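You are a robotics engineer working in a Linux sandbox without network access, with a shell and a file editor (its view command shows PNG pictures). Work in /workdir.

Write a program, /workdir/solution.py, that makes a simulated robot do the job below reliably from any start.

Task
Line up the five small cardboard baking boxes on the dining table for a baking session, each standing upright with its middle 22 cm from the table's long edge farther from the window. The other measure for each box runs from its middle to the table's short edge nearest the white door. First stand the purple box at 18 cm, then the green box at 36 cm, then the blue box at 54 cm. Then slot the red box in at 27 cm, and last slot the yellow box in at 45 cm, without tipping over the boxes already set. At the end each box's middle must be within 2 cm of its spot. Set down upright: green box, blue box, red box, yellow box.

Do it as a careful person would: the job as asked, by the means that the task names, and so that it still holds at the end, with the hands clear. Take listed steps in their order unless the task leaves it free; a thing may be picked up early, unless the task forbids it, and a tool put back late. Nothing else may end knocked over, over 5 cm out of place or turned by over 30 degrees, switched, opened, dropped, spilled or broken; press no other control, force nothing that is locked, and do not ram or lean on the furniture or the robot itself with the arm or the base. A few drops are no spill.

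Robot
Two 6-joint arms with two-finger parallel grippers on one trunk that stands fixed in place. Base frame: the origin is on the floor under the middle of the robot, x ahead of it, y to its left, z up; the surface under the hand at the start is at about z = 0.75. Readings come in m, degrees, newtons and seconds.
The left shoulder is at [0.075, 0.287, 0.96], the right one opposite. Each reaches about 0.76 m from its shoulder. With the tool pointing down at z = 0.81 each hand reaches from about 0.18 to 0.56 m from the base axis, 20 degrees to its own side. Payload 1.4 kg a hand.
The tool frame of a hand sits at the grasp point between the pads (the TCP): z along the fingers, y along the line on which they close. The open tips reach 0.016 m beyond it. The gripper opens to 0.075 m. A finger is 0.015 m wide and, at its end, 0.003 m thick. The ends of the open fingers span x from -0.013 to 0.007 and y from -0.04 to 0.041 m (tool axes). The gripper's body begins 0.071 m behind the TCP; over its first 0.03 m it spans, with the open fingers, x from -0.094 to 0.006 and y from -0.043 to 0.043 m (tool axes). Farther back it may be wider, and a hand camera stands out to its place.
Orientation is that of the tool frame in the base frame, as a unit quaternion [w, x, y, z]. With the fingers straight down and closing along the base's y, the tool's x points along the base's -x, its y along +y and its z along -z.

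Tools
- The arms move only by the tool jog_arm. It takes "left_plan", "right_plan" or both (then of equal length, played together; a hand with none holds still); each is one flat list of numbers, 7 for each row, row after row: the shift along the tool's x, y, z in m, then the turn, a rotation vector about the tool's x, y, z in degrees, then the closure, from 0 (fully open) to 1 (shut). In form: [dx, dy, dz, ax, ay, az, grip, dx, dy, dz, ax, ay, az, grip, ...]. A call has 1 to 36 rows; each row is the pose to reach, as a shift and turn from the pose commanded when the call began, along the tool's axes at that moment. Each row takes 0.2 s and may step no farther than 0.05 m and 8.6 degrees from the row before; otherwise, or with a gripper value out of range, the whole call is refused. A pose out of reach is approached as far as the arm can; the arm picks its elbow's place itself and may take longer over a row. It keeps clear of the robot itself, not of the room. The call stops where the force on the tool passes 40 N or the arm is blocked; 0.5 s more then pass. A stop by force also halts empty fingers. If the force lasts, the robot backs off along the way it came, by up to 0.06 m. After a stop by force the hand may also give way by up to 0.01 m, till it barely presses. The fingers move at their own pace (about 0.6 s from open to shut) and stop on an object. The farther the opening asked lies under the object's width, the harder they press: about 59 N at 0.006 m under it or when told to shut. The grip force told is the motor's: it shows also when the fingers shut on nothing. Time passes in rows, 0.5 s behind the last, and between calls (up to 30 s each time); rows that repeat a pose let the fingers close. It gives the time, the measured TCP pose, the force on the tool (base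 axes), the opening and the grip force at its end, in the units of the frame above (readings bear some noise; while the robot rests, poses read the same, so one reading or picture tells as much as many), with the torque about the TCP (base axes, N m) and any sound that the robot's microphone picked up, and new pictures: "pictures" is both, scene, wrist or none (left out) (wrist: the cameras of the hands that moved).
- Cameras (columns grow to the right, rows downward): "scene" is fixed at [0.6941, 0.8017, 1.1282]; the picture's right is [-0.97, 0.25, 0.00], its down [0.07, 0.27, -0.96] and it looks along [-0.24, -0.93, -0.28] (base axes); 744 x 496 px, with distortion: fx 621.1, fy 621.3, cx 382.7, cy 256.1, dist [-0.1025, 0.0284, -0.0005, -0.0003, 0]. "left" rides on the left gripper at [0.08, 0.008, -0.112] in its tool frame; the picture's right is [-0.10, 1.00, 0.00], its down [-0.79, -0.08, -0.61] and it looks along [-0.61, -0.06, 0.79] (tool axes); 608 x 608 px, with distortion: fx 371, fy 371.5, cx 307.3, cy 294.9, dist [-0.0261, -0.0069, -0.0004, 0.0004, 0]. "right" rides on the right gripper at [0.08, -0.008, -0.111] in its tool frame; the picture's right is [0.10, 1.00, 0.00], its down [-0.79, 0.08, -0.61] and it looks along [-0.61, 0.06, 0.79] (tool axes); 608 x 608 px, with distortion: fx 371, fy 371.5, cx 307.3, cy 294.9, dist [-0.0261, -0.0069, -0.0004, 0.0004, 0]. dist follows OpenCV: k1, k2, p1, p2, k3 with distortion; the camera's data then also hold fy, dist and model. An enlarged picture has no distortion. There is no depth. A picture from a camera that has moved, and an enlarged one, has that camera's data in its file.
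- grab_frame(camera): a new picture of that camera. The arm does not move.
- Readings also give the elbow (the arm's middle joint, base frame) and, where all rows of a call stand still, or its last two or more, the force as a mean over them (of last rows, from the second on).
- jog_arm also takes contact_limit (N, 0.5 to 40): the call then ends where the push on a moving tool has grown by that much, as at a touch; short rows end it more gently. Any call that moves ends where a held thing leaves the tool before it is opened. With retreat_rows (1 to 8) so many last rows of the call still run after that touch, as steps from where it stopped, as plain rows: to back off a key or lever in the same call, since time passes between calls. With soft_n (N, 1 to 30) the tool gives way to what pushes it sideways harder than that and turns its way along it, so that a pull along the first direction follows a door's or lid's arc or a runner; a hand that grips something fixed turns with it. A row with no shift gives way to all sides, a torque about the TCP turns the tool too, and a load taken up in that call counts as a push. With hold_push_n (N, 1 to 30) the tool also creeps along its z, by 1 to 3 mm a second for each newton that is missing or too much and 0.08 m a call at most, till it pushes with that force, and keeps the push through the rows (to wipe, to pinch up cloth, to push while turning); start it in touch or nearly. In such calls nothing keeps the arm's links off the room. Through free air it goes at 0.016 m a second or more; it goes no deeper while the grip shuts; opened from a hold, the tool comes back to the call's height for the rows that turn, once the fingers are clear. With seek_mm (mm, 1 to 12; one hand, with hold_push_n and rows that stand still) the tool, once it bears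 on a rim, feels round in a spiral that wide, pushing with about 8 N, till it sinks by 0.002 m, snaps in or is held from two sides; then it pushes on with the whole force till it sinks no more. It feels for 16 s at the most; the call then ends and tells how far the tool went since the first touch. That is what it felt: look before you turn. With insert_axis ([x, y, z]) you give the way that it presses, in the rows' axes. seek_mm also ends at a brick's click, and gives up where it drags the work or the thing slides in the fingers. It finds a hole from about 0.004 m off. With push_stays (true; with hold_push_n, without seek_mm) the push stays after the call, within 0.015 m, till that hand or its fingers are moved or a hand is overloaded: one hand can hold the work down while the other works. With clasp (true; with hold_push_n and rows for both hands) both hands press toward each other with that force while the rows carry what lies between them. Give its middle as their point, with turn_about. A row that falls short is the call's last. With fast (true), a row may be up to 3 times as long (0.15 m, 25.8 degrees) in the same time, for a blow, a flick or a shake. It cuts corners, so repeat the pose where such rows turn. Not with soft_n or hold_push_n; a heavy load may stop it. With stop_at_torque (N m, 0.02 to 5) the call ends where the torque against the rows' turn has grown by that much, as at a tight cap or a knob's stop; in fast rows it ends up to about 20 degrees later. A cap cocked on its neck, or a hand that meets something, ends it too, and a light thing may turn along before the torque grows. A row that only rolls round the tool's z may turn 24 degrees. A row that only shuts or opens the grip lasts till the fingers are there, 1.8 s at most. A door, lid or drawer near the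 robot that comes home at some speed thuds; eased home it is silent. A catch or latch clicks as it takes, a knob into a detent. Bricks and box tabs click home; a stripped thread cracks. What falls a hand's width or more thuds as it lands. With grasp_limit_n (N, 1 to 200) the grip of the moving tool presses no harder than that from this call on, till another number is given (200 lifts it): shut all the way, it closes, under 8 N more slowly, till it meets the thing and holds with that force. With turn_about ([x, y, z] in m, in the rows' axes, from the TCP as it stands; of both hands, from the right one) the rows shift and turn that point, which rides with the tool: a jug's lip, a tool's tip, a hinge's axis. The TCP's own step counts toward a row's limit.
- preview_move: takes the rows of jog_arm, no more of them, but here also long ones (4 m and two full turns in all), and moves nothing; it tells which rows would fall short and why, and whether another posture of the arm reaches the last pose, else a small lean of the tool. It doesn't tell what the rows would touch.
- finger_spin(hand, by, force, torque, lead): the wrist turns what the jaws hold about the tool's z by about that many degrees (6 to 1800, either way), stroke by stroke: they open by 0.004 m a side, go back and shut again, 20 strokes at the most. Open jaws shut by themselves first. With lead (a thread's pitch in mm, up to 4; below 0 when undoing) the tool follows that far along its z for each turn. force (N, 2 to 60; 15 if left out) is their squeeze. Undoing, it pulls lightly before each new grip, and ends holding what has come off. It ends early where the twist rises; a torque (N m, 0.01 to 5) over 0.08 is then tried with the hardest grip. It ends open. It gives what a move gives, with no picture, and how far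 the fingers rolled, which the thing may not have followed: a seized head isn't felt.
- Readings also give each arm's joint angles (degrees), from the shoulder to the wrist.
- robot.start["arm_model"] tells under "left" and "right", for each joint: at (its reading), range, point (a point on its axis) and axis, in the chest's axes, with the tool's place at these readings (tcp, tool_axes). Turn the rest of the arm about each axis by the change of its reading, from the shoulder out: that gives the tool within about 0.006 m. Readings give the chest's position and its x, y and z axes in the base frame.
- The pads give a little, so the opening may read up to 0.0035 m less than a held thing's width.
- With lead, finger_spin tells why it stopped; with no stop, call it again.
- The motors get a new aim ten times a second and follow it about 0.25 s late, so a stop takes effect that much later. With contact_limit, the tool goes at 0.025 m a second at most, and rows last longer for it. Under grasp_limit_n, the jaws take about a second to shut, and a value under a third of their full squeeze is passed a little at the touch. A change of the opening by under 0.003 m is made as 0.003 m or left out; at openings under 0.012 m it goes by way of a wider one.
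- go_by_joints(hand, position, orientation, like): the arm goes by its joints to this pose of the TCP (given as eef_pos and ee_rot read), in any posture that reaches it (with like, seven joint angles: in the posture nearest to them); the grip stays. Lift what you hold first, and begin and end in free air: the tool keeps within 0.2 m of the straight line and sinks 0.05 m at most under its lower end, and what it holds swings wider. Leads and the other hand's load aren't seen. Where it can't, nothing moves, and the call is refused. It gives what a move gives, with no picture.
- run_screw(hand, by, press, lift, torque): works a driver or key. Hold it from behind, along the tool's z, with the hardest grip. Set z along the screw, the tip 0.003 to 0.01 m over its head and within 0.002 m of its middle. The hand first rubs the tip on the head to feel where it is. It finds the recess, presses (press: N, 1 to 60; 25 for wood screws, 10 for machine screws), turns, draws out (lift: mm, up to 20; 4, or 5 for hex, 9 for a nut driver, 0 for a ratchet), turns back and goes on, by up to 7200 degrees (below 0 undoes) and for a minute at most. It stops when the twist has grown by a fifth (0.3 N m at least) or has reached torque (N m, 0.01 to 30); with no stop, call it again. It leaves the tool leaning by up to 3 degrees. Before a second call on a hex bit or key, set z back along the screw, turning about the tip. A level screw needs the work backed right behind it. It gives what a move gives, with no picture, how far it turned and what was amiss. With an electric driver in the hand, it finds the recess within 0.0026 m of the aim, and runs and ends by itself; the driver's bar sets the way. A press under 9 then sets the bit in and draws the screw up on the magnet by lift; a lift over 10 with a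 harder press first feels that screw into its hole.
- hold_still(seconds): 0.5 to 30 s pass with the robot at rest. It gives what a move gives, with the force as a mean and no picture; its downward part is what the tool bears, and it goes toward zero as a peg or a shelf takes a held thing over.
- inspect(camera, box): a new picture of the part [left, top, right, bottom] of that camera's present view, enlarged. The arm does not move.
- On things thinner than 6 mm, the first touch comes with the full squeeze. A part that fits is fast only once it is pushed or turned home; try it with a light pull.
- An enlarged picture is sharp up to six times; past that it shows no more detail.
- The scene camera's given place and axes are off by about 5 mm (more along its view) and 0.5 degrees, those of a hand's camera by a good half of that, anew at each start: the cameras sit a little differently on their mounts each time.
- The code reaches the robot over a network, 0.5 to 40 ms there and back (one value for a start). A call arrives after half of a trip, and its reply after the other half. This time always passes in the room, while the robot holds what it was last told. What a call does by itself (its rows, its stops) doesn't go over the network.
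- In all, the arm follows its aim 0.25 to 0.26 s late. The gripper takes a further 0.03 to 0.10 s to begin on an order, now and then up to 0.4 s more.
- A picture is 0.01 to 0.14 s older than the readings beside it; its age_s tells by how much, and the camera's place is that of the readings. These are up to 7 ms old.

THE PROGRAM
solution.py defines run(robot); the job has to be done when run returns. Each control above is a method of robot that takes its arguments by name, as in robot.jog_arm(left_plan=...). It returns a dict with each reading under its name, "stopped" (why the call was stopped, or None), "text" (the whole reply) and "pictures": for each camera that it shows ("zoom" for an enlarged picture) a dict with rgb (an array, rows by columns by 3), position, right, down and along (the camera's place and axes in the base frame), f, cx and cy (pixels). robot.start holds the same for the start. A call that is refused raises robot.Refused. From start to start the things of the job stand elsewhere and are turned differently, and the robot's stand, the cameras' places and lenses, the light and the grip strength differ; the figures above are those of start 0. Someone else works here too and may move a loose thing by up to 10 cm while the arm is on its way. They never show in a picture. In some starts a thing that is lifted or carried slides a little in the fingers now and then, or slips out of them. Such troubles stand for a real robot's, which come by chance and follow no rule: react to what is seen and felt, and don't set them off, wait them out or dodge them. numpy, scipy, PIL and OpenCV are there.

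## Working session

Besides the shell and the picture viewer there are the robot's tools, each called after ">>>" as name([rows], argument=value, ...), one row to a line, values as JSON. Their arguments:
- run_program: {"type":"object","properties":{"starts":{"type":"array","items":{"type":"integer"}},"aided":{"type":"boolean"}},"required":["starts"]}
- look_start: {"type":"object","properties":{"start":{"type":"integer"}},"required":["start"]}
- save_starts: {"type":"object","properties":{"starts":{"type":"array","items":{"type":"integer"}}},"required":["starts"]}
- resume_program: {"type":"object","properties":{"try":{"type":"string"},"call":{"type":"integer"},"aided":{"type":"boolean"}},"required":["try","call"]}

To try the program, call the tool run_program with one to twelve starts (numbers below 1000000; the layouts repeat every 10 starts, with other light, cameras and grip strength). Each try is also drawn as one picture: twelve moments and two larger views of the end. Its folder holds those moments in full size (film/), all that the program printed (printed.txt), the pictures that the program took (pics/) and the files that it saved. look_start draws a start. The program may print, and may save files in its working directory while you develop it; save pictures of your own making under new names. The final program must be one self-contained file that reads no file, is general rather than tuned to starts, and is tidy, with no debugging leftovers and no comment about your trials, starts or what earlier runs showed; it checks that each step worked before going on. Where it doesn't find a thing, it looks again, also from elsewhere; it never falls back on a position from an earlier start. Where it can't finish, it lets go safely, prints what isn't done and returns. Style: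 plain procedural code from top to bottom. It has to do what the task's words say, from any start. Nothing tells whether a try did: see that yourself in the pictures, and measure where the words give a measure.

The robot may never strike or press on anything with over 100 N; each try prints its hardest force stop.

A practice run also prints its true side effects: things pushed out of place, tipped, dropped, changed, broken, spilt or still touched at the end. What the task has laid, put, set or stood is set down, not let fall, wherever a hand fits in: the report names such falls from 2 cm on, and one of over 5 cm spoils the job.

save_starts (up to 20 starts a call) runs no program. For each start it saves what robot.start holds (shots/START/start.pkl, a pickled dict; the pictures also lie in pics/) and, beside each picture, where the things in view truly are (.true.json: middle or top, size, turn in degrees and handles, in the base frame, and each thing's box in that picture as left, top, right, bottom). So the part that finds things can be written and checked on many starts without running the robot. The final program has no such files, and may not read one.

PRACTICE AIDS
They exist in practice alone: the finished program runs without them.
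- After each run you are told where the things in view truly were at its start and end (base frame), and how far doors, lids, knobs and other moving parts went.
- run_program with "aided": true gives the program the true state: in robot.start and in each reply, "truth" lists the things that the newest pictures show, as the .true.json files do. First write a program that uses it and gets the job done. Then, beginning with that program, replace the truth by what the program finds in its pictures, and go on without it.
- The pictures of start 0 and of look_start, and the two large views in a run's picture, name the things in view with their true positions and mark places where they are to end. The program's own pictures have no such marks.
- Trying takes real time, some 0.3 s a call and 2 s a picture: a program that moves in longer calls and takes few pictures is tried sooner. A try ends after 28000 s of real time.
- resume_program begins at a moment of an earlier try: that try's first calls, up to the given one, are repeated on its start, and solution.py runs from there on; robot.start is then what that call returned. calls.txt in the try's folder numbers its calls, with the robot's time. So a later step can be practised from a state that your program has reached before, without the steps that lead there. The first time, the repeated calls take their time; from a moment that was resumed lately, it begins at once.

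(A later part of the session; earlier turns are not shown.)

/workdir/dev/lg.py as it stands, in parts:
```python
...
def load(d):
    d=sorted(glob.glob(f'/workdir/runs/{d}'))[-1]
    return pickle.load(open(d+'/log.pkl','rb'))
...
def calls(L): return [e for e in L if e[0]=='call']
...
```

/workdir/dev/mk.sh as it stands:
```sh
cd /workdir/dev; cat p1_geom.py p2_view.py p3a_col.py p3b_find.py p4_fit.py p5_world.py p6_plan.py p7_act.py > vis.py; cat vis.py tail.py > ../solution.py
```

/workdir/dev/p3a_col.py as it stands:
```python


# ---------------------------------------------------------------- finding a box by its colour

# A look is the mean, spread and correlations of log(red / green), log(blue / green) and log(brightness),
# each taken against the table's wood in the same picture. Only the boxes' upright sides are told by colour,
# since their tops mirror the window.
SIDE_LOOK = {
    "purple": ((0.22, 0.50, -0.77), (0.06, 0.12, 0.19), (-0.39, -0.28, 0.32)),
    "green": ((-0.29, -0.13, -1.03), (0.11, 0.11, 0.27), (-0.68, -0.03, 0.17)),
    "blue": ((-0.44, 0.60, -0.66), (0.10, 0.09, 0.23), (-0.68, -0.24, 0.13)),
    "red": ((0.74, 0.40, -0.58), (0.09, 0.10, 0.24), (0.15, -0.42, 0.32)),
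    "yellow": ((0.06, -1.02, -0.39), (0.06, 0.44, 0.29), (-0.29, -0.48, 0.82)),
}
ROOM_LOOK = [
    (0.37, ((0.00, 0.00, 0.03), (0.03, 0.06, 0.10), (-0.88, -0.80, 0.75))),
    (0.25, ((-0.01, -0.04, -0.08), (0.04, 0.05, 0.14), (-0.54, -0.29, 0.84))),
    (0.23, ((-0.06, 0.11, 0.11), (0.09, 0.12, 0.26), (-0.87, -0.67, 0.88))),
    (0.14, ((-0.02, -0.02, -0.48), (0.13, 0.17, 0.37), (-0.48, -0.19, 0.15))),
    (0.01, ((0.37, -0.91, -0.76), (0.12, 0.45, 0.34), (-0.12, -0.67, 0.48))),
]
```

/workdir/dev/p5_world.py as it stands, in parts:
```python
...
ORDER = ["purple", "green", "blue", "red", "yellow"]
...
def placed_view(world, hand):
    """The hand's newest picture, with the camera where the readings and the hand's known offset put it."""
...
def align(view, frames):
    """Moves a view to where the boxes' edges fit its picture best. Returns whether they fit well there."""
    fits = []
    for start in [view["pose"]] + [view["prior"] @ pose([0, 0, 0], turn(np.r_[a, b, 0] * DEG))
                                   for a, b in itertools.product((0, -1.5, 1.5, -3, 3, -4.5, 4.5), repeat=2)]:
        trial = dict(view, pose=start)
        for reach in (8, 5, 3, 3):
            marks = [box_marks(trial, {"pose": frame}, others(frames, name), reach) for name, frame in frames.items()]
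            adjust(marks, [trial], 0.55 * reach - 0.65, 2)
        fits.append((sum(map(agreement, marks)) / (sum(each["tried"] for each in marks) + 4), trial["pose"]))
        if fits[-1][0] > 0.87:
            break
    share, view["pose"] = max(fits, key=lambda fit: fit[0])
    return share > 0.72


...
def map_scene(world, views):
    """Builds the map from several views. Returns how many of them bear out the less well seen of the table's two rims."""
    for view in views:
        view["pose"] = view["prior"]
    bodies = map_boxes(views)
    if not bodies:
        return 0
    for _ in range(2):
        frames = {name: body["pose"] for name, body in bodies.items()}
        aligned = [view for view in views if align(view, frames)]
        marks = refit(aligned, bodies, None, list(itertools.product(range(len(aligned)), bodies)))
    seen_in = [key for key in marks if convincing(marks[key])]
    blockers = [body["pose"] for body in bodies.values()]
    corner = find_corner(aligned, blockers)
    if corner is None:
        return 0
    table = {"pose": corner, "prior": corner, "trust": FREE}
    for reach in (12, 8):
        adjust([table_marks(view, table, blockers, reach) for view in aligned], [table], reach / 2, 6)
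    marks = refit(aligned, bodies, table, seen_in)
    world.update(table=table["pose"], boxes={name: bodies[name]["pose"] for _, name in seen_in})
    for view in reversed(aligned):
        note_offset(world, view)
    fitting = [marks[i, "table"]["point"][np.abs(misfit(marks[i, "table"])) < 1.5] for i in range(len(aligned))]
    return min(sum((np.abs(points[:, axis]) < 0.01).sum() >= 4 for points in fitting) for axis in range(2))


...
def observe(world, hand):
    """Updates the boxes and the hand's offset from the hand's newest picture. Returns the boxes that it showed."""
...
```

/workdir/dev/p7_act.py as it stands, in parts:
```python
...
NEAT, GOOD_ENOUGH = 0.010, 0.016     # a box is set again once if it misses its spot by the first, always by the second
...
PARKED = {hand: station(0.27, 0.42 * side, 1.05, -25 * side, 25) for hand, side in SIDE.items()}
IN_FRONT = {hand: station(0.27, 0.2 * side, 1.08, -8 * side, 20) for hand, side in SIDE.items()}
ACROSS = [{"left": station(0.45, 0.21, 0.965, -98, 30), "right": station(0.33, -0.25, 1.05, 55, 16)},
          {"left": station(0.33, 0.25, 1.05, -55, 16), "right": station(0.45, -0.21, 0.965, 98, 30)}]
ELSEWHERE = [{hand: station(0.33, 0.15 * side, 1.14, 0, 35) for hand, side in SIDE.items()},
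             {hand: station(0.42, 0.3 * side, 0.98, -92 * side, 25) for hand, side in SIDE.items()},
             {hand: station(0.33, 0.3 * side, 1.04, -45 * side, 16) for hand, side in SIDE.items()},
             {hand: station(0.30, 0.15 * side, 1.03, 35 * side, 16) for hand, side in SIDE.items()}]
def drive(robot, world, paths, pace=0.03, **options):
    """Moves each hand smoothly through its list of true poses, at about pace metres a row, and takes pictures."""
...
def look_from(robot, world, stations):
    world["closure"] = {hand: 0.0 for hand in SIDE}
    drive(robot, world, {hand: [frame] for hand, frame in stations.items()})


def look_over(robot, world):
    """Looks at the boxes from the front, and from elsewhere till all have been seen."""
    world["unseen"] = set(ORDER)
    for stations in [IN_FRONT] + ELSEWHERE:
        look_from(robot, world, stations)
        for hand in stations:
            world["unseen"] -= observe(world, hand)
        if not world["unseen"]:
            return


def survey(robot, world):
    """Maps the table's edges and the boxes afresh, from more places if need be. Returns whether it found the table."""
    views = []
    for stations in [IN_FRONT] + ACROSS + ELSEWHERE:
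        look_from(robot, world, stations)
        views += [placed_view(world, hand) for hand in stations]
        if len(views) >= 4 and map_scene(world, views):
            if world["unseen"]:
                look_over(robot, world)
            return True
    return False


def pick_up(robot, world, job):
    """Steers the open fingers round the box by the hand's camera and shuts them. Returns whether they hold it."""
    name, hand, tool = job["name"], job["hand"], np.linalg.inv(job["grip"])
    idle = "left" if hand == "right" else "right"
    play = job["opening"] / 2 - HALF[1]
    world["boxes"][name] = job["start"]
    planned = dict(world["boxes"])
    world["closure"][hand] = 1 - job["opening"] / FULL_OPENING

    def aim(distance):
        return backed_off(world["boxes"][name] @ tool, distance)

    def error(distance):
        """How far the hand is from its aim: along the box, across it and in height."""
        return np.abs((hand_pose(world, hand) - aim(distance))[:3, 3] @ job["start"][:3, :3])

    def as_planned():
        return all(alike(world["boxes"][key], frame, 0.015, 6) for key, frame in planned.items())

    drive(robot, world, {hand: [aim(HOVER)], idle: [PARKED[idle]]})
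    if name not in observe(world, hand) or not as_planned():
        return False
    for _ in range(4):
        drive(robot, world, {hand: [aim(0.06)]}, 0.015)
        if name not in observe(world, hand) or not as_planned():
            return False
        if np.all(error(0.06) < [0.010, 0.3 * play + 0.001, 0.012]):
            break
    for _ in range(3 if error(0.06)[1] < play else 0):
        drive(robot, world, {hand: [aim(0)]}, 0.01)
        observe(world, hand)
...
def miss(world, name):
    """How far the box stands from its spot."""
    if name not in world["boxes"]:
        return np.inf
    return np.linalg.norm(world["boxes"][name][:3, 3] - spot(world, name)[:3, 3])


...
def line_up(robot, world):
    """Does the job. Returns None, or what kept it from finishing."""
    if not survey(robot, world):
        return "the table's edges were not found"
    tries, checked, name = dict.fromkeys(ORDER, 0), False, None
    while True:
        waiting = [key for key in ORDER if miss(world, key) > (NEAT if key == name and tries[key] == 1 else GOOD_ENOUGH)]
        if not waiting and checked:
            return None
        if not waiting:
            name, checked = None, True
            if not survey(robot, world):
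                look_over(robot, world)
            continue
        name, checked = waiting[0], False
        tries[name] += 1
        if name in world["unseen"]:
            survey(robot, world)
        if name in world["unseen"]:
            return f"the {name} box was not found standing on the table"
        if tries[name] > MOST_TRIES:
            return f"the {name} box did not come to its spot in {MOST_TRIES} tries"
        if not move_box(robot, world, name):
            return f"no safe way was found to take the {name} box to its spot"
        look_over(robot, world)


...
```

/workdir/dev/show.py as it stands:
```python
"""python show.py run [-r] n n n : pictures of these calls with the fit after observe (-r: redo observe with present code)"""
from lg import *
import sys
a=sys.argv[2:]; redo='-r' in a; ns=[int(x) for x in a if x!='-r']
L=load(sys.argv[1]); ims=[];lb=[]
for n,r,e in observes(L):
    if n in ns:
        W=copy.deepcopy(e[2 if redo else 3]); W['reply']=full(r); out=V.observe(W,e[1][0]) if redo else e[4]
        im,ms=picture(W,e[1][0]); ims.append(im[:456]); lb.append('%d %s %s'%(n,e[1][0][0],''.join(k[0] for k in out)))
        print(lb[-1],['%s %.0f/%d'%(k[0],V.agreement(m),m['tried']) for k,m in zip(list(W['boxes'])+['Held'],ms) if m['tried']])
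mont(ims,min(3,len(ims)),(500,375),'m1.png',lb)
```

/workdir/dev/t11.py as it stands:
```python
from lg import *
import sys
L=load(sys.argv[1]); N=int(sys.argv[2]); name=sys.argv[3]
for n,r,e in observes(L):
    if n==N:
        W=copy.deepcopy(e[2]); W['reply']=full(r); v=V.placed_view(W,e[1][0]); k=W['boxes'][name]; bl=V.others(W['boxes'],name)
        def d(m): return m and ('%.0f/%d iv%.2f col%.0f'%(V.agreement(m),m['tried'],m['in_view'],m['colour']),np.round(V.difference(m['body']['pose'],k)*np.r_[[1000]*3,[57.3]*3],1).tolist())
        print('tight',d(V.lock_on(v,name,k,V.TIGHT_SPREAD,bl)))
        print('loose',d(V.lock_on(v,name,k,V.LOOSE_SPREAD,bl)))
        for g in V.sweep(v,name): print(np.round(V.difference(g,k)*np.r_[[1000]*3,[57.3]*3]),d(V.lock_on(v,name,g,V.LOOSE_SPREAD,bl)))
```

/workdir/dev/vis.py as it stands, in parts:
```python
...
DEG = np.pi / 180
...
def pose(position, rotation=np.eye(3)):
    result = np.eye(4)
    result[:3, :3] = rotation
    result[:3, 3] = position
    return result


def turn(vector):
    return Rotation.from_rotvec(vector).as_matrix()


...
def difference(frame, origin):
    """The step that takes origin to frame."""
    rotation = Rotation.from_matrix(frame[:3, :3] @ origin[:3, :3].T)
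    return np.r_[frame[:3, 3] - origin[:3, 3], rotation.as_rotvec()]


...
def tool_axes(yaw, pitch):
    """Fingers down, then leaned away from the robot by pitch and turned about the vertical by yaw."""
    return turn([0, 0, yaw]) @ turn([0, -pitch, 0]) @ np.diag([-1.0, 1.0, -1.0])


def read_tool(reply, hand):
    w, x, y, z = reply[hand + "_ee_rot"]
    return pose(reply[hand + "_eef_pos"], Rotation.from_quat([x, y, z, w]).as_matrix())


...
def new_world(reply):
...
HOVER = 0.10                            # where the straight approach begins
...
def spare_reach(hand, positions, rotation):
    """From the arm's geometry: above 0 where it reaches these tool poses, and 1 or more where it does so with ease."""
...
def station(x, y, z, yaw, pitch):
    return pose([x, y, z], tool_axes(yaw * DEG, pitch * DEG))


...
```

```bash
cd /workdir/dev; export OMP_NUM_THREADS=1 OPENBLAS_NUM_THREADS=1; python - <<'E'
s=open('p5_world.py').read()
a=s.index('    for start in [view["pose"]] + [view["prior"]'); b=s.index('        trial = dict(view, pose=start)')
s=s[:a]+'''    turns = turn(np.random.default_rng(0).normal(0, 2.2 * DEG, (70, 3)))
    for start in [view["pose"]] + [view["prior"] @ pose([0, 0, 0], each) for each in turns]:
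'''+s[b:]
s=s.replace("if fits[-1][0] > 0.87:","if fits[-1][0] > 0.84:")
s=s.replace('''    world.update(table=table["pose"], boxes={name: bodies[name]["pose"] for _, name in seen_in})
''','''    world.update(table=table["pose"], boxes={name: bodies[name]["pose"] for _, name in seen_in})
    world["unseen"] = set(ORDER) - set(world["boxes"])
''')
open('p5_world.py','w').write(s)
s=open('p7_act.py').read()
a=s.index('def survey'); b=s.index('def pick_up')
s=s[:a]+'''def survey(robot, world):
    """Maps the table's edges and the boxes, from more places till two views bear out each edge and all boxes are found."""
    views = []
    for stations in [IN_FRONT] + ACROSS + ELSEWHERE:
        look_from(robot, world, stations)
        views += [placed_view(world, hand) for hand in stations]
        if len(views) >= 6 and map_scene(world, views) >= 2 and not world["unseen"]:
            return


'''+s[b:]
s=s.replace('''    if not survey(robot, world):
        return "the table's edges were not found"
    tries, checked, name = dict.fromkeys(ORDER, 0), False, None
    while True:
        waiting = [key for key in ORDER if miss(world, key) > (NEAT if key == name and tries[key] == 1 else GOOD_ENOUGH)]
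        if not waiting and checked:
            return None
        if not waiting:
            name, checked = None, True
            if not survey(robot, world):
                look_over(robot, world)
            continue
        name, checked = waiting[0], False
        tries[name] += 1
        if name in world["unseen"]:
            survey(robot, world)
''','''    survey(robot, world)
    if world["table"] is None:
        return "the table's edges were not found"
    tries, name = dict.fromkeys(ORDER, 0), None
    while True:
        waiting = [key for key in ORDER if miss(world, key) > (NEAT if key == name and tries[key] == 1 else GOOD_ENOUGH)]
        if not waiting:
            return None
        name = waiting[0]
        tries[name] += 1
''')
s=s.replace("    for stations in [IN_FRONT] + ELSEWHERE:\n        look_from(robot, world, stations)\n        for hand","    for stations in [IN_FRONT] + ELSEWHERE + ACROSS:\n        look_from(robot, world, stations)\n        for hand")
s=s.replace('''    drive(robot, world, {hand: [aim(HOVER)], idle: [PARKED[idle]]})
    if name not in observe(world, hand) or not as_planned():
        return False
''','''    for distance in (HOVER, 1.4 * HOVER, 1.8 * HOVER):
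        drive(robot, world, {hand: [aim(distance)], idle: [PARKED[idle]]})
        seen = name in observe(world, hand)
        if seen:
            break
    if not seen or not as_planned():
        return False
''')
open('p7_act.py','w').write(s)
E
sh mk.sh; python t12.py 3 '009_*' -v;  python t12.py 2 '005_start2' 008_start37 -v; python show.py 008_start41 -r 45; python reg.py '008_start3[14789]' '008_start4[014]' '007_*'
```

```text
50 ok3 n5 mean[0, -3] max4 yaw0.6 cpu13  76/79,8/8 62/62,12/12 80/81,13/16 | 91/99,3/3 117/132,13/18 52/53,18/18
51 ok4 n5 mean[1, -3] max5 yaw0.5 cpu13  98/103,12/12 35/37,7/7 102/104,12/13 | 66/73,5/5 95/102,16/21 61/62,20/20
52 ok2 n5 mean[1, -3] max4 yaw0.6 cpu13  79/81,9/9 66/66,9/9 70/74,0/0 | 104/114,6/6 102/109,5/6 63/64,17/19
53 ok3 n5 mean[0, -4] max7 yaw0.6 cpu15  80/85,8/8 63/66,9/9 68/69,15/15 | 101/105,1/1 97/103,15/18 30/32,16/16
54 ok2 n5 mean[0, -3] max5 yaw0.6 cpu13  115/125,9/14 58/61,7/8 102/109,12/12 | 99/106,0/1 116/119,15/17 64/67,15/16
55 ok3 n5 mean[1, -2] max4 yaw0.6 cpu12  80/85,9/9 61/63,11/11 79/79,13/14 | 92/98,4/4 113/116,14/18 51/53,18/18
56 ok3 n5 mean[-1, -4] max5 yaw0.6 cpu11  94/100,10/11 54/56,7/7 107/112,13/13 | 104/107,2/4 113/121,21/22 38/42,18/20
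57 ok2 n5 mean[-1, -3] max4 yaw0.4 cpu22  108/117,9/9 66/67,7/7 102/104,12/12 | 107/112,0/3 121/129,18/18 26/29,19/19
58 ok2 n5 mean[1, -3] max5 yaw0.2 cpu14  86/90,11/11 46/48,9/9 112/116,14/14 | 93/101,4/4 97/104,15/17 45/46,21/21
62 ok2 n5 mean[1, -3] max5 yaw0.3 cpu10  79/81,9/9 69/69,8/8 72/74,0/0 | 113/120,7/7 97/104,6/6 62/63,19/20
72 ok2 n5 mean[1, -3] max4 yaw0.7 cpu12  78/80,9/9 67/67,9/9 76/77,0/0 | 103/113,4/6 99/107,5/6 64/64,18/19
82 ok2 n5 mean[2, -3] max4 yaw0.7 cpu11  76/79,9/9 64/64,8/8 71/72,0/0 | 108/117,7/7 97/105,5/6 61/63,18/19
2 ok1 n5 mean[2, -3] max4 yaw0.5 cpu10  79/82,9/9 70/70,8/8 | 104/115,6/6 101/108,7/7
37 ok1 n5 mean[1, -2] max5 yaw0.6 cpu17  105/117,8/9 62/64,7/7 | 102/113,0/3 111/129,14/18
45 l ry ['y 16/17', 'r 17/18']
008_start31 shown 148->148 dz 0.2+-0.9 cpu/obs 0.9  
008_start34 shown 136->136 dz -0.3+-1.2 cpu/obs 0.8  
008_start37 shown 155->155 dz -0.1+-1.0 cpu/obs 0.8  
008_start38 shown 165->164 dz 0.3+-1.0 cpu/obs 0.8  
008_start39 shown 138->138 dz 0.6+-0.5 cpu/obs 0.8  
008_start40 shown 161->161 dz 0.2+-0.9 cpu/obs 0.9  
008_start41 shown 162->164 dz -0.0+-0.8 cpu/obs 0.8  45:r moved [-1, -2] 47:no-r 49:r moved [-2, -2] 51:r moved [-2, -2] 53:no-r 55:r moved [-1, -2] 57:r moved [-1, -2] 59:no-r 61:r moved [-1, -2]
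008_start44 shown 175->175 dz -0.3+-1.2 cpu/obs 0.7  
007_start30 shown 185->184 dz -0.2+-0.8 cpu/obs 0.9  
007_start33 shown 134->130 dz -0.4+-1.4 cpu/obs 0.8  
007_start35 shown 153->153 dz -0.1+-1.1 cpu/obs 0.8  47:no-r
007_start36 shown 165->165 dz -0.3+-1.4 cpu/obs 0.8  
```

```bash
cd /workdir/dev; export OMP_NUM_THREADS=1 OPENBLAS_NUM_THREADS=1; python t11.py 008_start41 47 red | head -4; python t11.py 007_start35 47 red | head -3;  python rep.py 007_start35 44 48; python rep.py 008_start32 | grep -B3 -A3 STOP | cut -c1-220
```

```text
tight ('14/18 iv0.60 col22362', [-3.6, -1.7, -1.3, 0.4, 0.0, -6.3])
loose ('18/18 iv0.60 col22355', [-4.3, -2.2, -0.8, 0.4, 0.2, -7.1])
[ -4. -21.  -0.  -0.  -0. -38.] None
[-24. -21.  -0.  -0.  -0. -23.] None
tight None
loose None
[ 46. -12.  -0.   0.   0. -75.] None
44 look_over t144 |pgby do[-0 0 -0] |pgbr do[1 4 -1]
== red left p25 off-0 o75 cpu1.3
45 pick_up t150 |ry do[1 -7 -2]
46 pick_up t151 l[542 169 920] e[-0 -1 3] F[1, -1, 2] w75 |ry do[0 -0 -1]
47 pick_up t154 l[554 171 857] e[-0 1 -2] F[-3, 0, 1] w75 |p do[0 -0 1] cpu2.2
48 set_finge t160 l[554 171 855] e[-1 0 -2] F[-5, 2, 0] w39
237 set_down t734 l[617 159 853] e[5 -1 9] F[5, -2, 6] w39 |p do[0 0 0] dg[-0 0 -0 0.5] z0 tilt1
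238 set_down t736 l[616 160 852] e[5 -1 9] F[-3, 0, 6] w39 |p do[0 0 0] dg[1 0 -0 1.4] z0 tilt1
239 set_finge t738 l[617 159 855] e[0 -1 3] F[0, 0, -1] w75 REACH
240 withdraw t739 l[605 161 832] e[17 2 -119] F[-2, 2, 0] w75 STOP stopped in row 3 (left hand): the force on the tool passed its limit at 40 N (th
241 look_over t743 |pgry do[-2 -3 -3] |pgbry do[4 -1 -0]
== green left p45 off0 o68 cpu5.0
242 pick_up t751 |pgry do[8 4 -4]
```

```bash
cd /workdir/dev; python - <<'E'
from lg import *
L=load('008_start32'); C=calls(L)
for n in (236,237,238,239,240):
    e=C[n-1]; r=e[3]; print(n,np.round(e[2]['left_plan'][-7:],3).tolist(),len(e[2]['left_plan'])//7,r['left_joint angles'] if 'left_joint angles' in r else [k for k in r if 'joint' in k], r['left_eef_pos'],r['left_contact_force'])
    if n>=239: print('   ',r['text'][:900])
E
python rep.py 008_start32 227 239 | cut -c1-160; python - <<'E'
import sys; sys.path.insert(0,'/workdir/dev')
from lg import *
import os
for d in sorted(glob.glob('/workdir/runs/00[678]_*')):
    C=calls(load(os.path.basename(d)))
    print(os.path.basename(d),[(i+1,e[4][-2] if e[4][-1]=='drive' else e[4][-1]) for i,e in enumerate(C) if 'reach' in e[3]['text'] or 'short' in e[3]['text']])
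E
```

```text
236 [0.01, 0.001, 0.006, -0.152, 0.748, -0.088, 1.0] 3 [15.1, 52.1, 0.0, 61.9, 32.3, 96.3, 13.0] [0.6168, 0.1588, 0.8537] [-0.5, 0.3, 3.6]
237 [0.01, 0.002, 0.005, -0.099, 0.643, -0.085, 1.0] 3 [15.0, 51.6, 0.0, 63.1, 31.0, 96.3, 13.0] [0.617, 0.1591, 0.8532] [5.3, -1.8, 6.4]
238 [0.01, 0.002, 0.005, -0.055, 0.662, -0.012, 1.0] 3 [15.0, 50.2, 0.0, 66.4, 27.8, 96.4, 13.0] [0.6164, 0.1595, 0.8525] [-3.2, 0.1, 6.2]
239 [0.0, 0.0, 0.0, 0.0, 0.0, 0.0, 0.0] 1 [15.1, 50.0, 0.0, 66.3, 27.8, 96.5, 12.9] [0.6168, 0.1588, 0.8551] [0.1, 0.1, -0.6]
    time: 738.2
left_eef_pos: [0.6168, 0.1588, 0.8551]
left_ee_rot: [0.312, 0.001, 0.95, -0.022]
left_contact_force: [0.1, 0.1, -0.6]
left_mean force: [0.01, -0.09, -0.01]
left_moment: [0.0, 0.01, 0.0]
left_grip_width: 0.075
left_grip_force: 0.2
left_joint angles: [15.1, 50.0, 0.0, 66.3, 27.8, 96.5, 12.9]
left_elbow: [0.2739, 0.2419, 1.1301]
left hand out of reach, approached as far as the arm can: row 1 (row 1: the arm can't take that pose from this posture; short by 0.0 m and 5.0 degrees)
right_eef_pos: [0.269, -0.4223, 1.0484]
right_ee_rot: [0.218, -0.194, 0.954, 0.066]
right_contact_force: [0.9, -0.3, 0.6]
right_mean force: [0.45, 0.44, 0.65]
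right_moment: [-0.05, 0.03, 0.03]
right_grip_width: 0.0747
right_grip_force: 0.0
right_joint angles: [-38.2, -10.1, 0.0, 97.9, 81.1, 66.0, -58.8]
right_elbow: [0.0392, -0.284, 1.2201]
left joints allow a turn about the tool's z of: [130.0, -100.0]
c
240 [-0.033, -0.004, -0.094, -0.0, 0.0, -0.0, 0.0] 8 [15.3, 49.1, 0.0, 73.1, 22.7, 96.7, 12.9] [0.6047, 0.1612, 0.8319] [-1.8, 1.9, 0.0]
    time: 739.1
left_eef_pos: [0.6047, 0.1612, 0.8319]
left_ee_rot: [0.306, 0.002, 0.952, -0.019]
left_contact_force: [-1.8, 1.9, 0.0]
left_moment: [0.0, 0.04, -0.06]
left_grip_width: 0.075
left_grip_force: 0.0
left_joint angles: [15.3, 49.1, 0.0, 73.1, 22.7, 96.7, 12.9]
left_elbow: [0.2719, 0.2418, 1.133]
right_eef_pos: [0.2691, -0.4222, 1.0484]
right_ee_rot: [0.217, -0.194, 0.954, 0.066]
right_contact_force: [0.1, 0.0, -0.4]
right_moment: [0.01, -0.01, -0.02]
right_grip_width: 0.0747
right_grip_force: 0.1
right_joint angles: [-38.2, -10.2, 0.0, 97.9, 81.1, 66.1, -58.7]
right_elbow: [0.0392, -0.284, 1.2201]
left joints allow a turn about the tool's z of: [130.0, -100.0]
chest position: [-0.0001, 0.0001, 0.9602]
chest axes: [[1.0, 0.0, 0.0], [0.0, 1.0, 0.0], [0.0, 0.0, 1.0]]
stops so far: 1, the hardest at 40 N
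stopped in row 3 (left hand): the force on the tool passed its limit at 40 N (the
227 pick_up t706 |pr do[2 2 -2]
228 pick_up t709 l[322 169 916] e[-2 -0 2] F[1, 0, 2] w75 |pr do[0 1 -0]
229 pick_up t712 l[341 167 857] e[1 -1 1] F[0, 0, 2] w75 |pr do[0 -1 -0]
230 set_finge t715 l[340 168 854] e[-1 0 -3] F[1, 0, 1] w39
231 carry t717 l[332 172 875] e[-8 5 -11] F[0, 1, -3] w39 |pr do[-3 3 7] dg[-3 0 -1 -0.4] z21 tilt2
232 carry t721 l[432 172 880] e[1 -1 8] F[-4, 0, -2] w39 |p do[0 0 0] dg[-0 0 -0 -0.1] z26 tilt1
233 carry t725 l[522 170 873] e[-0 -2 1] F[-6, 2, -2] w39 |p do[0 0 0] dg[-0 0 -0 0.0] z19 tilt1
234 carry t728 l[614 160 875] e[2 1 3] F[-8, 2, -2] w39 |p do[0 0 0] dg[0 -0 0 0.0] z20 tilt1
235 set_down t731 l[617 160 854] e[6 -1 10] F[1, -1, 3] w39 |p do[0 0 0] dg[0 0 0 0.1] z0 tilt1
236 set_down t732 l[617 159 854] e[5 -1 10] F[0, 0, 4] w39 |p do[0 0 0] dg[1 -0 -1 1.3] z0 tilt1
237 set_down t734 l[617 159 853] e[5 -1 9] F[5, -2, 6] w39 |p do[0 0 0] dg[-0 0 -0 0.5] z0 tilt1
238 set_down t736 l[616 160 852] e[5 -1 9] F[-3, 0, 6] w39 |p do[0 0 0] dg[1 0 -0 1.4] z0 tilt1
239 set_finge t738 l[617 159 855] e[0 -1 3] F[0, 0, -1] w75 REACH
006_start20 []
006_start21 []
006_start22 []
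006_start23 []
006_start24 []
006_start25 []
007_start30 []
007_start33 []
007_start35 []
007_start36 [(16, 'withdraw')]
008_start31 []
008_start32 [(76, 'look_from'), (239, 'set_fingers')]
008_start34 []
008_start37 [(57, 'move_held')]
008_start38 []
008_start39 []
008_start40 []
008_start41 []
008_start42 [(78, 'look_from'), (221, 'look_from')]
008_start44 []
```

```bash
cd /workdir/dev; cat > t14.py <<'E'
from lg import *
import sys
L=load(sys.argv[1]); C=calls(L); h=sys.argv[2]; lo,hi=int(sys.argv[3]),int(sys.argv[4])
cmd=None; out=[]
for n,e in enumerate(C,1):
    if n<lo or n>hi: continue
    m=V.read_tool(e[3],h)
    if cmd is None: cmd=m; continue
    if h+'_plan' in e[2]:
        row=np.array(e[2][h+'_plan'][-7:]); cmd=cmd@V.pose(row[:3],V.turn(row[3:6]*V.DEG)); d=V.difference(m,cmd)
        out.append('%d %s %s %s F%s'%(n,[x for x in e[4] if x not in('drive','move_held','look_from')][-1][:8],np.round(d[:3]*1000).astype(int).tolist(),np.round(d[3:]/V.DEG,1).tolist(),np.round(e[3][h+'_contact_force']).astype(int).tolist()))
print('\n'.join(out))
E
python t14.py 008_start32 left 226 242; python t14.py 007_start30 left 54 90 | awk 'NR%1==0' | cut -c1-70; python - <<'E'
import sys; sys.path.insert(0,'/workdir/dev')
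from lg import *
C=calls(load('008_start32')); t=C[239][3]['text']; print(t[t.index('stopped in'):][:700])
for d,n in (('007_start36',16),('008_start37',57),('008_start32',76)):
    t=calls(load(d))[n-1][3]['text']; print([l for l in t.split('\n') if 'reach' in l])
E
```

```text
227 pick_up [3, 0, -1] [-0.4, 0.2, -0.3] F[3, -3, 2]
228 pick_up [1, -1, 2] [-0.7, 0.1, -0.5] F[1, 0, 2]
229 pick_up [2, -3, 3] [-0.6, -0.1, -0.0] F[0, 0, 2]
230 set_fing [1, -2, 0] [-0.6, -0.0, -0.4] F[1, 0, 1]
231 carry [-6, 3, -11] [0.4, 2.0, -0.4] F[0, 1, -3]
232 carry [-6, 1, -6] [0.2, 1.3, 0.1] F[-4, 0, -2]
233 carry [-6, -1, -7] [-0.1, 1.2, 0.0] F[-6, 2, -2]
234 carry [-4, 0, -6] [0.2, 1.3, -0.3] F[-8, 2, -2]
235 set_down [1, -1, 4] [-0.0, 0.4, -0.4] F[1, -1, 3]
236 set_down [6, -2, 14] [-0.4, -1.6, -0.6] F[0, 0, 4]
237 set_down [11, -3, 23] [-0.6, -2.7, -0.7] F[5, -2, 6]
238 set_down [17, -4, 31] [-0.8, -4.7, -0.6] F[-3, 0, 6]
239 set_fing [17, -5, 34] [-0.8, -5.1, -0.8] F[0, 0, -1]
240 withdraw [26, -2, -87] [-0.4, -4.3, -0.8] F[-2, 2, 0]
241 look_ove [9, 5, -116] [-0.7, -4.0, -0.9] F[0, 2, -2]
242 pick_up [14, 7, -108] [-0.3, -4.1, -1.2] F[-1, 3, -1]
55 pick_up [2, -2, 5] [-0.2, -0.4, -0.2] F[-5, 1, -1]
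56 pick_up [1, -1, 4] [-0.2, -0.2, -0.2] F[-3, 0, 0]
57 pick_up [2, -1, 8] [-0.2, -0.1, 0.1] F[-4, 0, 0]
58 set_fing [1, -1, 4] [-0.3, -0.1, 0.1] F[4, -1, 1]
59 carry [-5, 0, -10] [-0.0, 1.6, 0.0] F[-5, 1, -3]
60 carry [-5, 2, -11] [0.5, 2.6, -0.1] F[5, 0, -2]
61 carry [-6, 2, -6] [0.3, 2.1, -0.2] F[4, 0, -1]
62 carry [-6, 2, -4] [0.3, 1.3, -0.0] F[-2, 3, -2]
63 carry [-3, 3, -3] [0.5, 1.0, -0.2] F[-2, 4, -2]
64 carry [-3, 2, -4] [0.5, 0.5, 0.5] F[-4, 3, -2]
65 carry [-3, 2, -3] [0.6, 0.6, 0.4] F[-5, 3, -4]
66 carry [-2, 1, -7] [1.2, 1.4, 0.1] F[2, -2, -1]
67 set_down [-3, 1, -4] [0.9, 1.1, 0.1] F[1, -1, -2]
68 set_fing [-2, 1, -5] [0.6, 0.9, 0.1] F[3, -2, 0]
69 withdraw [1, 1, -9] [0.6, 1.1, -0.2] F[1, 0, -2]
70 look_ove [2, -1, -2] [0.4, 0.7, 0.6] F[0, -1, -2]
71 pick_up [0, 1, 3] [0.1, 0.2, -0.2] F[0, -1, 1]
72 pick_up [1, -2, 8] [-0.5, -0.5, -0.3] F[1, -2, 1]
73 pick_up [1, -2, 8] [-0.5, -0.8, 0.3] F[-1, -1, 2]
74 set_fing [1, -3, 4] [-0.6, -0.3, -0.0] F[-4, 1, 0]
75 carry [-8, 2, -22] [0.8, 3.3, -0.2] F[0, 1, -4]
76 carry [-8, 5, -25] [1.4, 3.7, -0.2] F[6, -2, -4]
77 carry [-6, 1, -19] [0.8, 3.4, 0.2] F[6, -3, -2]
78 carry [-7, 2, -14] [0.8, 3.5, -0.0] F[5, 0, -2]
79 carry [-7, 2, -10] [0.7, 3.0, -0.2] F[3, 0, -2]
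80 carry [-4, 1, -5] [0.6, 1.8, -0.5] F[3, -1, -1]
81 carry [-4, 3, -5] [0.9, 1.7, -0.4] F[0, 4, -3]
82 carry [-3, 4, -5] [0.8, 1.7, -0.4] F[0, 4, -2]
83 carry [-4, 1, -4] [0.5, 1.3, -0.0] F[-2, 5, -2]
84 carry [-3, 3, -5] [0.7, 1.1, 0.2] F[-4, 7, -3]
85 carry [-3, 2, -5] [0.5, 1.0, 0.2] F[-5, 8, -2]
86 carry [-3, 1, -4] [0.7, 1.0, -0.1] F[0, -2, 0]
87 set_down [-1, 2, -2] [0.7, 0.9, 0.0] F[3, -7, 2]
88 set_fing [-2, 1, -2] [0.6, 0.9, -0.1] F[0, 0, 0]
89 withdraw [2, 0, 0] [-0.2, 0.3, 0.2] F[-2, 5, -1]
90 look_ove [2, -1, -4] [0.5, 0.4, 0.4] F[-1, 0, -2]
stopped in row 3 (left hand): the force on the tool passed its limit at 40 N (the readings are from after the stop); the commanded pose is now the measured one
["right hand out of reach, approached as far as the arm can: row 6 (row 6: the arm can't take that pose from this posture; short by 0.008 m and 0.0 degrees)"]
["left hand out of reach, approached as far as the arm can: row 5 (row 5: the arm would meet the robot's body; short by 0.011 m and 0.0 degrees)"]
['left hand out of reach, approached as far as the arm can: row 3 (row 3: joint 4 at its end (1 is at the shoulder); short by 0.013 m and 4.0 degrees)']
```

```bash
cd /workdir/dev; python t14.py 007_start36 right 10 20 | cut -c1-60; echo; python t14.py 008_start37 left 54 62| cut -c1-60; echo; python t14.py 008_start32 left 73 80| cut -c1-60; python - <<'E'
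import sys; sys.path.insert(0,'/workdir/dev')
from lg import *
import os
# lag at the IN_FRONT station over whole runs, from the start reading
for d in sorted(glob.glob('/workdir/runs/008_start3[14789]'))+glob.glob('/workdir/runs/006_start20'):
    C=calls(load(os.path.basename(d)))
    for h in V.SIDE:
        cmd=None; out=[]
        for n,e in enumerate(C,1):
            m=V.read_tool(e[3],h)
            if cmd is None: cmd=m; continue
            if h+'_plan' in e[2]:
                row=np.array(e[2][h+'_plan'][-7:]); cmd=cmd@V.pose(row[:3],V.turn(row[3:6]*V.DEG)); dd=V.difference(m,cmd)
                if e[3]['stopped']: cmd=m; out.append('STOP')
                if 'look_over' in e[4]: out.append('%s/%.1f'%(np.round(dd[:3]*1000).astype(int).tolist(),np.linalg.norm(dd[3:])/V.DEG))
        print(d[-2:],h[0],' '.join(out).replace(', ',','))
E
```

```text
11 carry [3, -1, 3] [0.2, 0.0, -0.3] F[-2, -5, -1]
12 carry [0, 1, 3] [0.4, -0.2, -0.6] F[-4, -8, -2]
13 carry [1, 2, 4] [0.5, -0.8, -0.6] F[-4, -7, -3]
14 set_down [1, 0, 8] [-0.3, -0.9, -0.5] F[3, 8, 3]
15 set_fing [3, 2, 7] [0.2, -1.3, -0.5] F[-2, -4, -1]
16 withdraw [8, 2, -4] [1.0, -1.3, -0.5] F[0, 0, 0]
17 look_ove [3, 1, -17] [0.4, -1.2, -1.0] F[0, 1, -1]
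18 pick_up [1, 0, -4] [0.8, -2.0, -0.7] F[-6, -1, -2]
19 pick_up [2, 2, 1] [1.3, -2.1, -0.6] F[0, 1, 3]
20 pick_up [6, 2, 1] [1.2, -1.9, -1.0] F[-1, 0, 0]

55 carry [1, 2, 0] [0.4, -0.4, 0.1] F[4, 0, -2]
56 carry [5, 3, 1] [0.1, -1.5, -0.3] F[2, 1, -2]
57 carry [11, 77, 0] [-0.1, -2.0, -0.6] F[4, 0, 0]
58 carry [5, 82, -2] [0.5, -1.2, -0.6] F[-2, 2, -2]
59 carry [1, 81, 2] [1.1, -0.9, -0.1] F[-3, 2, -3]
60 carry [4, 79, 4] [0.7, -1.6, -0.1] F[-3, 2, -2]
61 carry [7, 79, 3] [0.6, -1.5, -0.2] F[1, 0, -1]
62 set_down [8, 79, 7] [0.3, -1.4, -0.6] F[0, 1, 0]

74 survey [-5, -1, 4] [-0.7, 0.3, -0.2] F[-1, 0, -2]
75 survey [-2, 0, 5] [0.2, -0.4, 0.1] F[-5, 0, -2]
76 survey [2, -24, 5] [-0.4, -1.4, 7.0] F[-5, -1, -1]
77 survey [9, -36, 3] [-0.6, -0.7, 6.2] F[-1, 3, -5]
78 pick_up [9, -40, 6] [-0.3, -1.2, 7.0] F[0, 0, 2]
79 pick_up [9, -40, 7] [-0.6, -1.2, 7.0] F[-1, -1, 2]
80 pick_up [10, -39, 7] [-0.7, -1.0, 7.0] F[-1, -1, 2]
31 l [-1,1,2]/0.9 [-2,-1,1]/0.7 [0,-1,3]/0.8 [0,-2,0]/0.5 [0,-1,-1]/0.5
31 r [0,-1,4]/0.7 [0,-1,1]/0.6 [0,-3,-2]/0.7 [-1,0,4]/1.0 [0,0,4]/0.8
34 l [1,1,2]/0.4 [-1,1,3]/0.7 [0,0,4]/0.6 [0,0,1]/0.8 [1,-1,1]/0.9
34 r [-3,-2,1]/1.0 [0,-2,2]/1.1 [-2,-1,-1]/0.5 [-4,-2,3]/1.2 [-3,-2,2]/1.1
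37 l [0,3,0]/0.8 [-1,2,0]/0.6 [-1,1,0]/0.6 [6,76,-3]/1.0 [6,77,-4]/1.1
37 r [-1,-4,2]/0.7 [0,-2,1]/0.5 [0,-3,-1]/0.6 [0,-3,1]/0.5 [0,-5,3]/0.6
38 l [1,2,1]/0.9 [0,1,4]/0.7 [-1,1,3]/0.6 [2,2,4]/0.7 [2,-1,2]/0.8
38 r [-2,-1,5]/1.0 [0,2,0]/0.7 [2,-1,-1]/0.6 [-1,0,2]/0.8 [-1,0,4]/1.2
39 l [-2,0,-2]/0.2 [0,-1,-2]/0.3 [0,0,-2]/0.3 [-1,0,-5]/0.3 [1,-1,-4]/0.6
39 r [0,-2,5]/0.9 [3,-1,0]/0.8 [1,-3,0]/0.6 [0,0,2]/0.8 [1,-1,2]/0.8
20 l [-1,5,-1]/0.6 [-1,5,0]/0.7 [0,6,-1]/0.5 [1,1,-3]/0.6 STOP [1,-1,-4]/0.8 [-2,3,-2]/0.6 [1,0,3]/1.1 [-1,0,-1]/0.1
20 r [2,0,2]/1.1 [2,-1,-1]/0.7 [0,-2,1]/0.7 [-1,-2,2]/0.6 [-2,-1,-1]/0.7 [-1,-2,0]/0.3 [1,-2,6]/1.7 [-2,-2,-1]/1.1
```

```bash
cd /workdir/dev; python rep.py 008_start37 48 62 | cut -c1-130;  python - <<'E'
from lg import *
C=calls(load('008_start37'))
for n in (56,57,58): r=C[n-1][3]; print(r['left_joint angles'],r['left_elbow'],np.round(V.difference(V.read_tool(r,'left'),V.pose([0,0,0],V.tool_axes(0,0)))[3:]/V.DEG))
print(np.round(np.array(C[56][2]['left_plan']).reshape(-1,7),3)[:7].tolist())
E
cat kin.py | head -40
```

```text
48 pick_up t164 l[569 318 898] e[-1 -1 -7] F[0, 1, 1] w75 |ry do[0 -0 -1]
49 pick_up t167 l[584 319 853] e[0 -1 5] F[-2, 1, 2] w75 |r do[-1 0 0]
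50 pick_up t169 l[583 318 845] e[-0 -1 -3] F[-5, 0, 0] w75 |r do[0 -0 -0]
51 set_finge t173 l[583 318 842] e[-1 0 -3] F[-4, 1, 0] w39
52 carry t175 l[576 318 854] e[-7 -1 -20] F[0, 0, -4] w39 |ry do[-1 0 -1] dg[-4 -3 -1 -0.1] z11 tilt2
53 carry t177 l[580 319 875] e[-0 -2 2] F[6, 0, -2] w39 |ry do[-1 -2 1] dg[-0 0 -1 -0.1] z33 tilt0
54 carry t180 l[482 318 869] e[1 -1 1] F[5, 0, -2] w39 |ry do[0 -3 2] dg[0 -0 0 -0.1] z28 tilt1
55 carry t184 l[383 320 867] e[1 2 0] F[4, 0, -2] w39 |pr do[1 -0 -0] dg[-0 0 0 0.1] z26 tilt1
56 carry t189 l[287 291 868] e[4 1 1] F[2, 1, -2] w39 |gr do[1 -1 2] dg[0 -0 -0 -0.2] z27 tilt2
57 carry t192 l[264 265 865] e[6 74 0] F[4, 0, 0] w39 REACH |gr do[-1 -3 -1] dg[-0 0 0 0.0] z23 tilt1
58 carry t196 l[259 169 863] e[-5 5 -2] F[-2, 2, -2] w39 |gr do[-1 -5 -3] dg[0 -0 0 -0.0] z20 tilt1
59 carry t200 l[355 139 871] e[-3 -0 3] F[-3, 2, -3] w39 |pgr do[-0 0 -1] dg[-0 0 -0 0.0] z28 tilt1
60 carry t203 l[398 138 870] e[3 -1 1] F[-3, 2, -2] w39 |pgr do[1 1 1] dg[0 -0 -0 0.1] z28 tilt1
61 carry t205 l[394 138 868] e[3 -1 -1] F[1, 0, -1] w39 |pgr do[0 1 0] dg[-0 -0 0 -0.1] z25 tilt0
62 set_down t207 l[391 138 844] e[1 0 4] F[0, 1, 0] w39 |pgr do[0 1 0] dg[0 -0 -0 0.0] z2 tilt0
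[2.1, -15.9, 0.0, 144.7, 28.9, 90.6, 2.5] [0.0079, 0.3019, 1.214] [ -0. -22.   0.]
[11.1, -19.7, 0.0, 147.7, 31.0, 94.4, 10.7] [-0.0081, 0.313, 1.2081] [  0. -21.   0.]
[36.6, -8.1, 0.0, 139.2, 33.2, 103.2, 34.9] [0.0458, 0.3099, 1.2209] [  1. -20.   0.]
[[0.002, -0.002, -0.0, -0.141, 0.228, -0.007, 1.0], [0.007, -0.007, -0.0, -0.528, 0.853, -0.028, 1.0], [0.014, -0.015, -0.002, -0.77, 1.242, -0.04, 1.0], [0.023, -0.024, -0.006, -0.77, 1.242, -0.04, 1.0], [0.029, -0.036, -0.008, -0.77, 1.242, -0.04, 1.0], [0.029, -0.052, -0.008, -0.77, 1.242, -0.04, 1.0], [0.029, -0.066, -0.008, -0.77, 1.242, -0.04, 1.0]]
import numpy as np, cv2, pickle
from exp_lib import *
def ik(hand,p,R):
    s=1 if hand=='left' else -1
    p=np.atleast_2d(p)
    w=p-0.044*R[:,0]-0.1667*R[:,2]
    d=w[:,:2]-[0.06,0.3*s]; r=np.hypot(*d.T); u=d/r[:,None]
    zr=u@R[:2,2]; zn=u[:,0]*R[1,2]-u[:,1]*R[0,2]; 
    phi=np.arctan2(zr,-R[2,2])
    a=r-0.02-0.0738*np.sin(phi); b=w[:,2]-0.96+0.0738*np.cos(phi)
    D=np.hypot(a,b); L1,L2=0.264,0.2523
    bend=np.arccos(np.clip((D*D-L1*L1-L2*L2)/(2*L1*L2),-1,1))
    q2=np.arctan2(a,b)-np.arctan2(L2*np.sin(bend),L1+L2*np.cos(bend))
    q4=np.degrees(bend)+13.76; q2=np.degrees(q2); q5=180-np.degrees(phi)-q2-q4
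    rad=np.c_[u*np.cos(phi)[:,None],np.sin(phi)]
    q7=np.degrees(np.arctan2(rad@R[:,1],-rad@R[:,0]))
    return np.c_[np.degrees(np.arctan2(u[:,1],u[:,0]))*-s,q2,q4,q5,90-s*np.degrees(np.arcsin(zn))*-1,q7*s,D]
if __name__=='__main__':
    L=pickle.load(open('../runs/002_start0/log.pkl','rb'))
    for t,r in L:
        if t.startswith('zoom'): continue
        for h in ('left','right'):
            print(t,h,np.round(ik(h,*pose_of(r,h))[0],1),r[h+'_joint angles'])
    import json
    for i in range(10):
        th={}
        for c in ['scene','left','right']:
            for t in json.load(open(f'../shots/{i}/pics/000_{c}.true.json'))['things']: th[t['name']]=t
        out=[]
        for n in ('sultanas box','ground almonds box','marzipan box','cake cases box','strawberry jelly box'):
            c=th[n]['centre']; o=[]
            for h in ('left','right'):
                ok=[p for p in range(0,80,5) if ik(h,[c[0],c[1],0.865],tool_R(0,p))[0,-1]<0.5]
                o.append(ok[0] if ok else -1)
            out.append(tuple(o))
        print(i,out)
```

```bash
cd /workdir/dev; cp vis.py ../solution.py; cat >> ../solution.py <<'E'

def run(robot):
    import pickle
    world = new_world(robot.start)
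    look_from(robot, world, {"left": station(0.33, 0.15, 1.0, 0, 20), "right": PARKED["right"]})
    origin = np.linalg.inv(read_tool(world["reply"], "left")); out = []
    for pitch in (5, 20, 35, 50):
        for y in (0.33, 0.27, 0.21, 0.15, 0.08, 0.0, -0.06, -0.12, -0.18):
            xs = np.arange(0.40, 0.16, -0.01)
            rows = [difference(origin @ station(x, y, 0.875, 0, pitch), np.eye(4)) for x in xs]
            plan = np.array([np.r_[r[:3], r[3:] / DEG, 0] for r in rows])
            r = robot.preview_move(left_plan=plan.ravel().tolist())
            out.append((pitch, y, xs, r["text"]))
    pickle.dump(out, open("prev.pkl", "wb"))
E
```

```text
(no output)
```

>>> run_program(starts=[59], aided=true)

```text
start 59: the program ran to its end; ended at 4 s after 37 calls; force stops 0; side effects: none; picture: runs/010_start59/film.png
truly, at the start (base frame, m): sultanas box middle [0.526, -0.053, 0.815], turned 180.0 degrees; dining table top [0.545, -0.275, 0.75], turned 90.0 degrees; ground almonds box middle [0.592, -0.147, 0.815], turned 180.0 degrees; marzipan box middle [0.563, -0.36, 0.815], turned -180.0 degrees; cake cases box middle [0.665, 0.196, 0.815], turned 180.0 degrees; strawberry jelly box middle [0.609, 0.054, 0.815], turned 180.0 degrees
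truly, at the end (base frame, m): sultanas box middle [0.526, -0.053, 0.815], turned 180.0 degrees; dining table top [0.545, -0.275, 0.75], turned 90.0 degrees; ground almonds box middle [0.592, -0.147, 0.815], turned 180.0 degrees; marzipan box middle [0.563, -0.36, 0.815], turned -180.0 degrees; cake cases box middle [0.665, 0.196, 0.815], turned 180.0 degrees; strawberry jelly box middle [0.609, 0.054, 0.815], turned 180.0 degrees; yellow napkin middle [0.35, -0.601, 0.751], its own corners [[0.504, -0.725, 0.751], [0.474, -0.447, 0.75], [0.196, -0.477, 0.75], [0.225, -0.752, 0.75]], 100% lying open; green breakfast mug middle [0.57, -0.461, 0.796], turned 90.0 degrees
```

```bash
cd /workdir/dev; sh mk.sh; python - <<'E'
import pickle,re,numpy as np,vis as V
O=pickle.load(open('/workdir/runs/010_start59/prev.pkl','rb'))
print(O[10][3][:500])
for pitch,y,xs,t in O:
    bad=re.findall(r'row (\d+): ([^;]*);',t); R=V.tool_axes(0,pitch*V.DEG)
    sp=V.spare_reach('left',np.c_[xs,0*xs+y,0*xs+.875],R); ok=xs[sp>0]
    s=''
    for r,why in bad[:1]:
        x=xs[int(r)-1]; cam=np.array([x,y,.875])+R@[.087,0.008,-.121]; s='fail x%.2f cam(%.3f %.3f) %s'%(x,cam[0],cam[1],why[:36])
    print(pitch,y,'model min x',ok.min().round(2) if len(ok) else None,s)
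E
```

```text
left hand would fall short: row 15, 16, 17, 18, 19, 20, 21, 22, 23, 24 (row 15: the arm would meet the robot's body; short by 0.004 m and 0.0 degrees; no clear posture reaches the last pose from here; it does with the tool turned by [20.0, 21.0, 7.0] degrees about the base axes)
5 0.33 model min x 0.18 fail x0.22 cam(0.123 0.338) the arm would meet the robot's body
5 0.27 model min x 0.18 fail x0.22 cam(0.123 0.278) the arm would meet the robot's body
5 0.21 model min x 0.17 
5 0.15 model min x 0.17 
5 0.08 model min x 0.17 
5 0.0 model min x 0.17 
5 -0.06 model min x 0.17 
5 -0.12 model min x 0.17 fail x0.40 cam(0.303 -0.112) joint 4 at its end (1 is at the shou
5 -0.18 model min x 0.17 fail x0.40 cam(0.303 -0.172) joint 4 at its end (1 is at the shou
20 0.33 model min x 0.25 fail x0.25 cam(0.127 0.338) the arm would meet the robot's body
20 0.27 model min x 0.25 fail x0.26 cam(0.137 0.278) the arm would meet the robot's body
20 0.21 model min x 0.22 
20 0.15 model min x 0.17 
20 0.08 model min x 0.17 
20 0.0 model min x 0.17 
20 -0.06 model min x 0.17 
20 -0.12 model min x 0.17 fail x0.40 cam(0.277 -0.112) the arm can't take that pose from th
20 -0.18 model min x 0.17 fail x0.40 cam(0.277 -0.172) joint 4 at its end (1 is at the shou
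35 0.33 model min x 0.33 fail x0.26 cam(0.119 0.338) the arm would meet the robot's body
35 0.27 model min x 0.33 fail x0.26 cam(0.119 0.278) the arm would meet the robot's body
35 0.21 model min x 0.31 
35 0.15 model min x 0.23 
35 0.08 model min x 0.17 
35 0.0 model min x 0.17 
35 -0.06 model min x 0.17 
35 -0.12 model min x 0.17 
35 -0.18 model min x 0.17 fail x0.40 cam(0.259 -0.172) the arm can't take that pose from th
50 0.33 model min x None fail x0.25 cam(0.101 0.338) the arm would meet the robot's body
50 0.27 model min x None fail x0.25 cam(0.101 0.278) the arm would meet the robot's body
50 0.21 model min x 0.39 fail x0.25 cam(0.101 0.218) the arm would meet the robot's body
50 0.15 model min x 0.35 
50 0.08 model min x 0.17 
50 0.0 model min x 0.17 
50 -0.06 model min x 0.17 
50 -0.12 model min x 0.17 
50 -0.18 model min x 0.17 fail x0.20 cam(0.051 -0.172) the arm would meet the other arm
```

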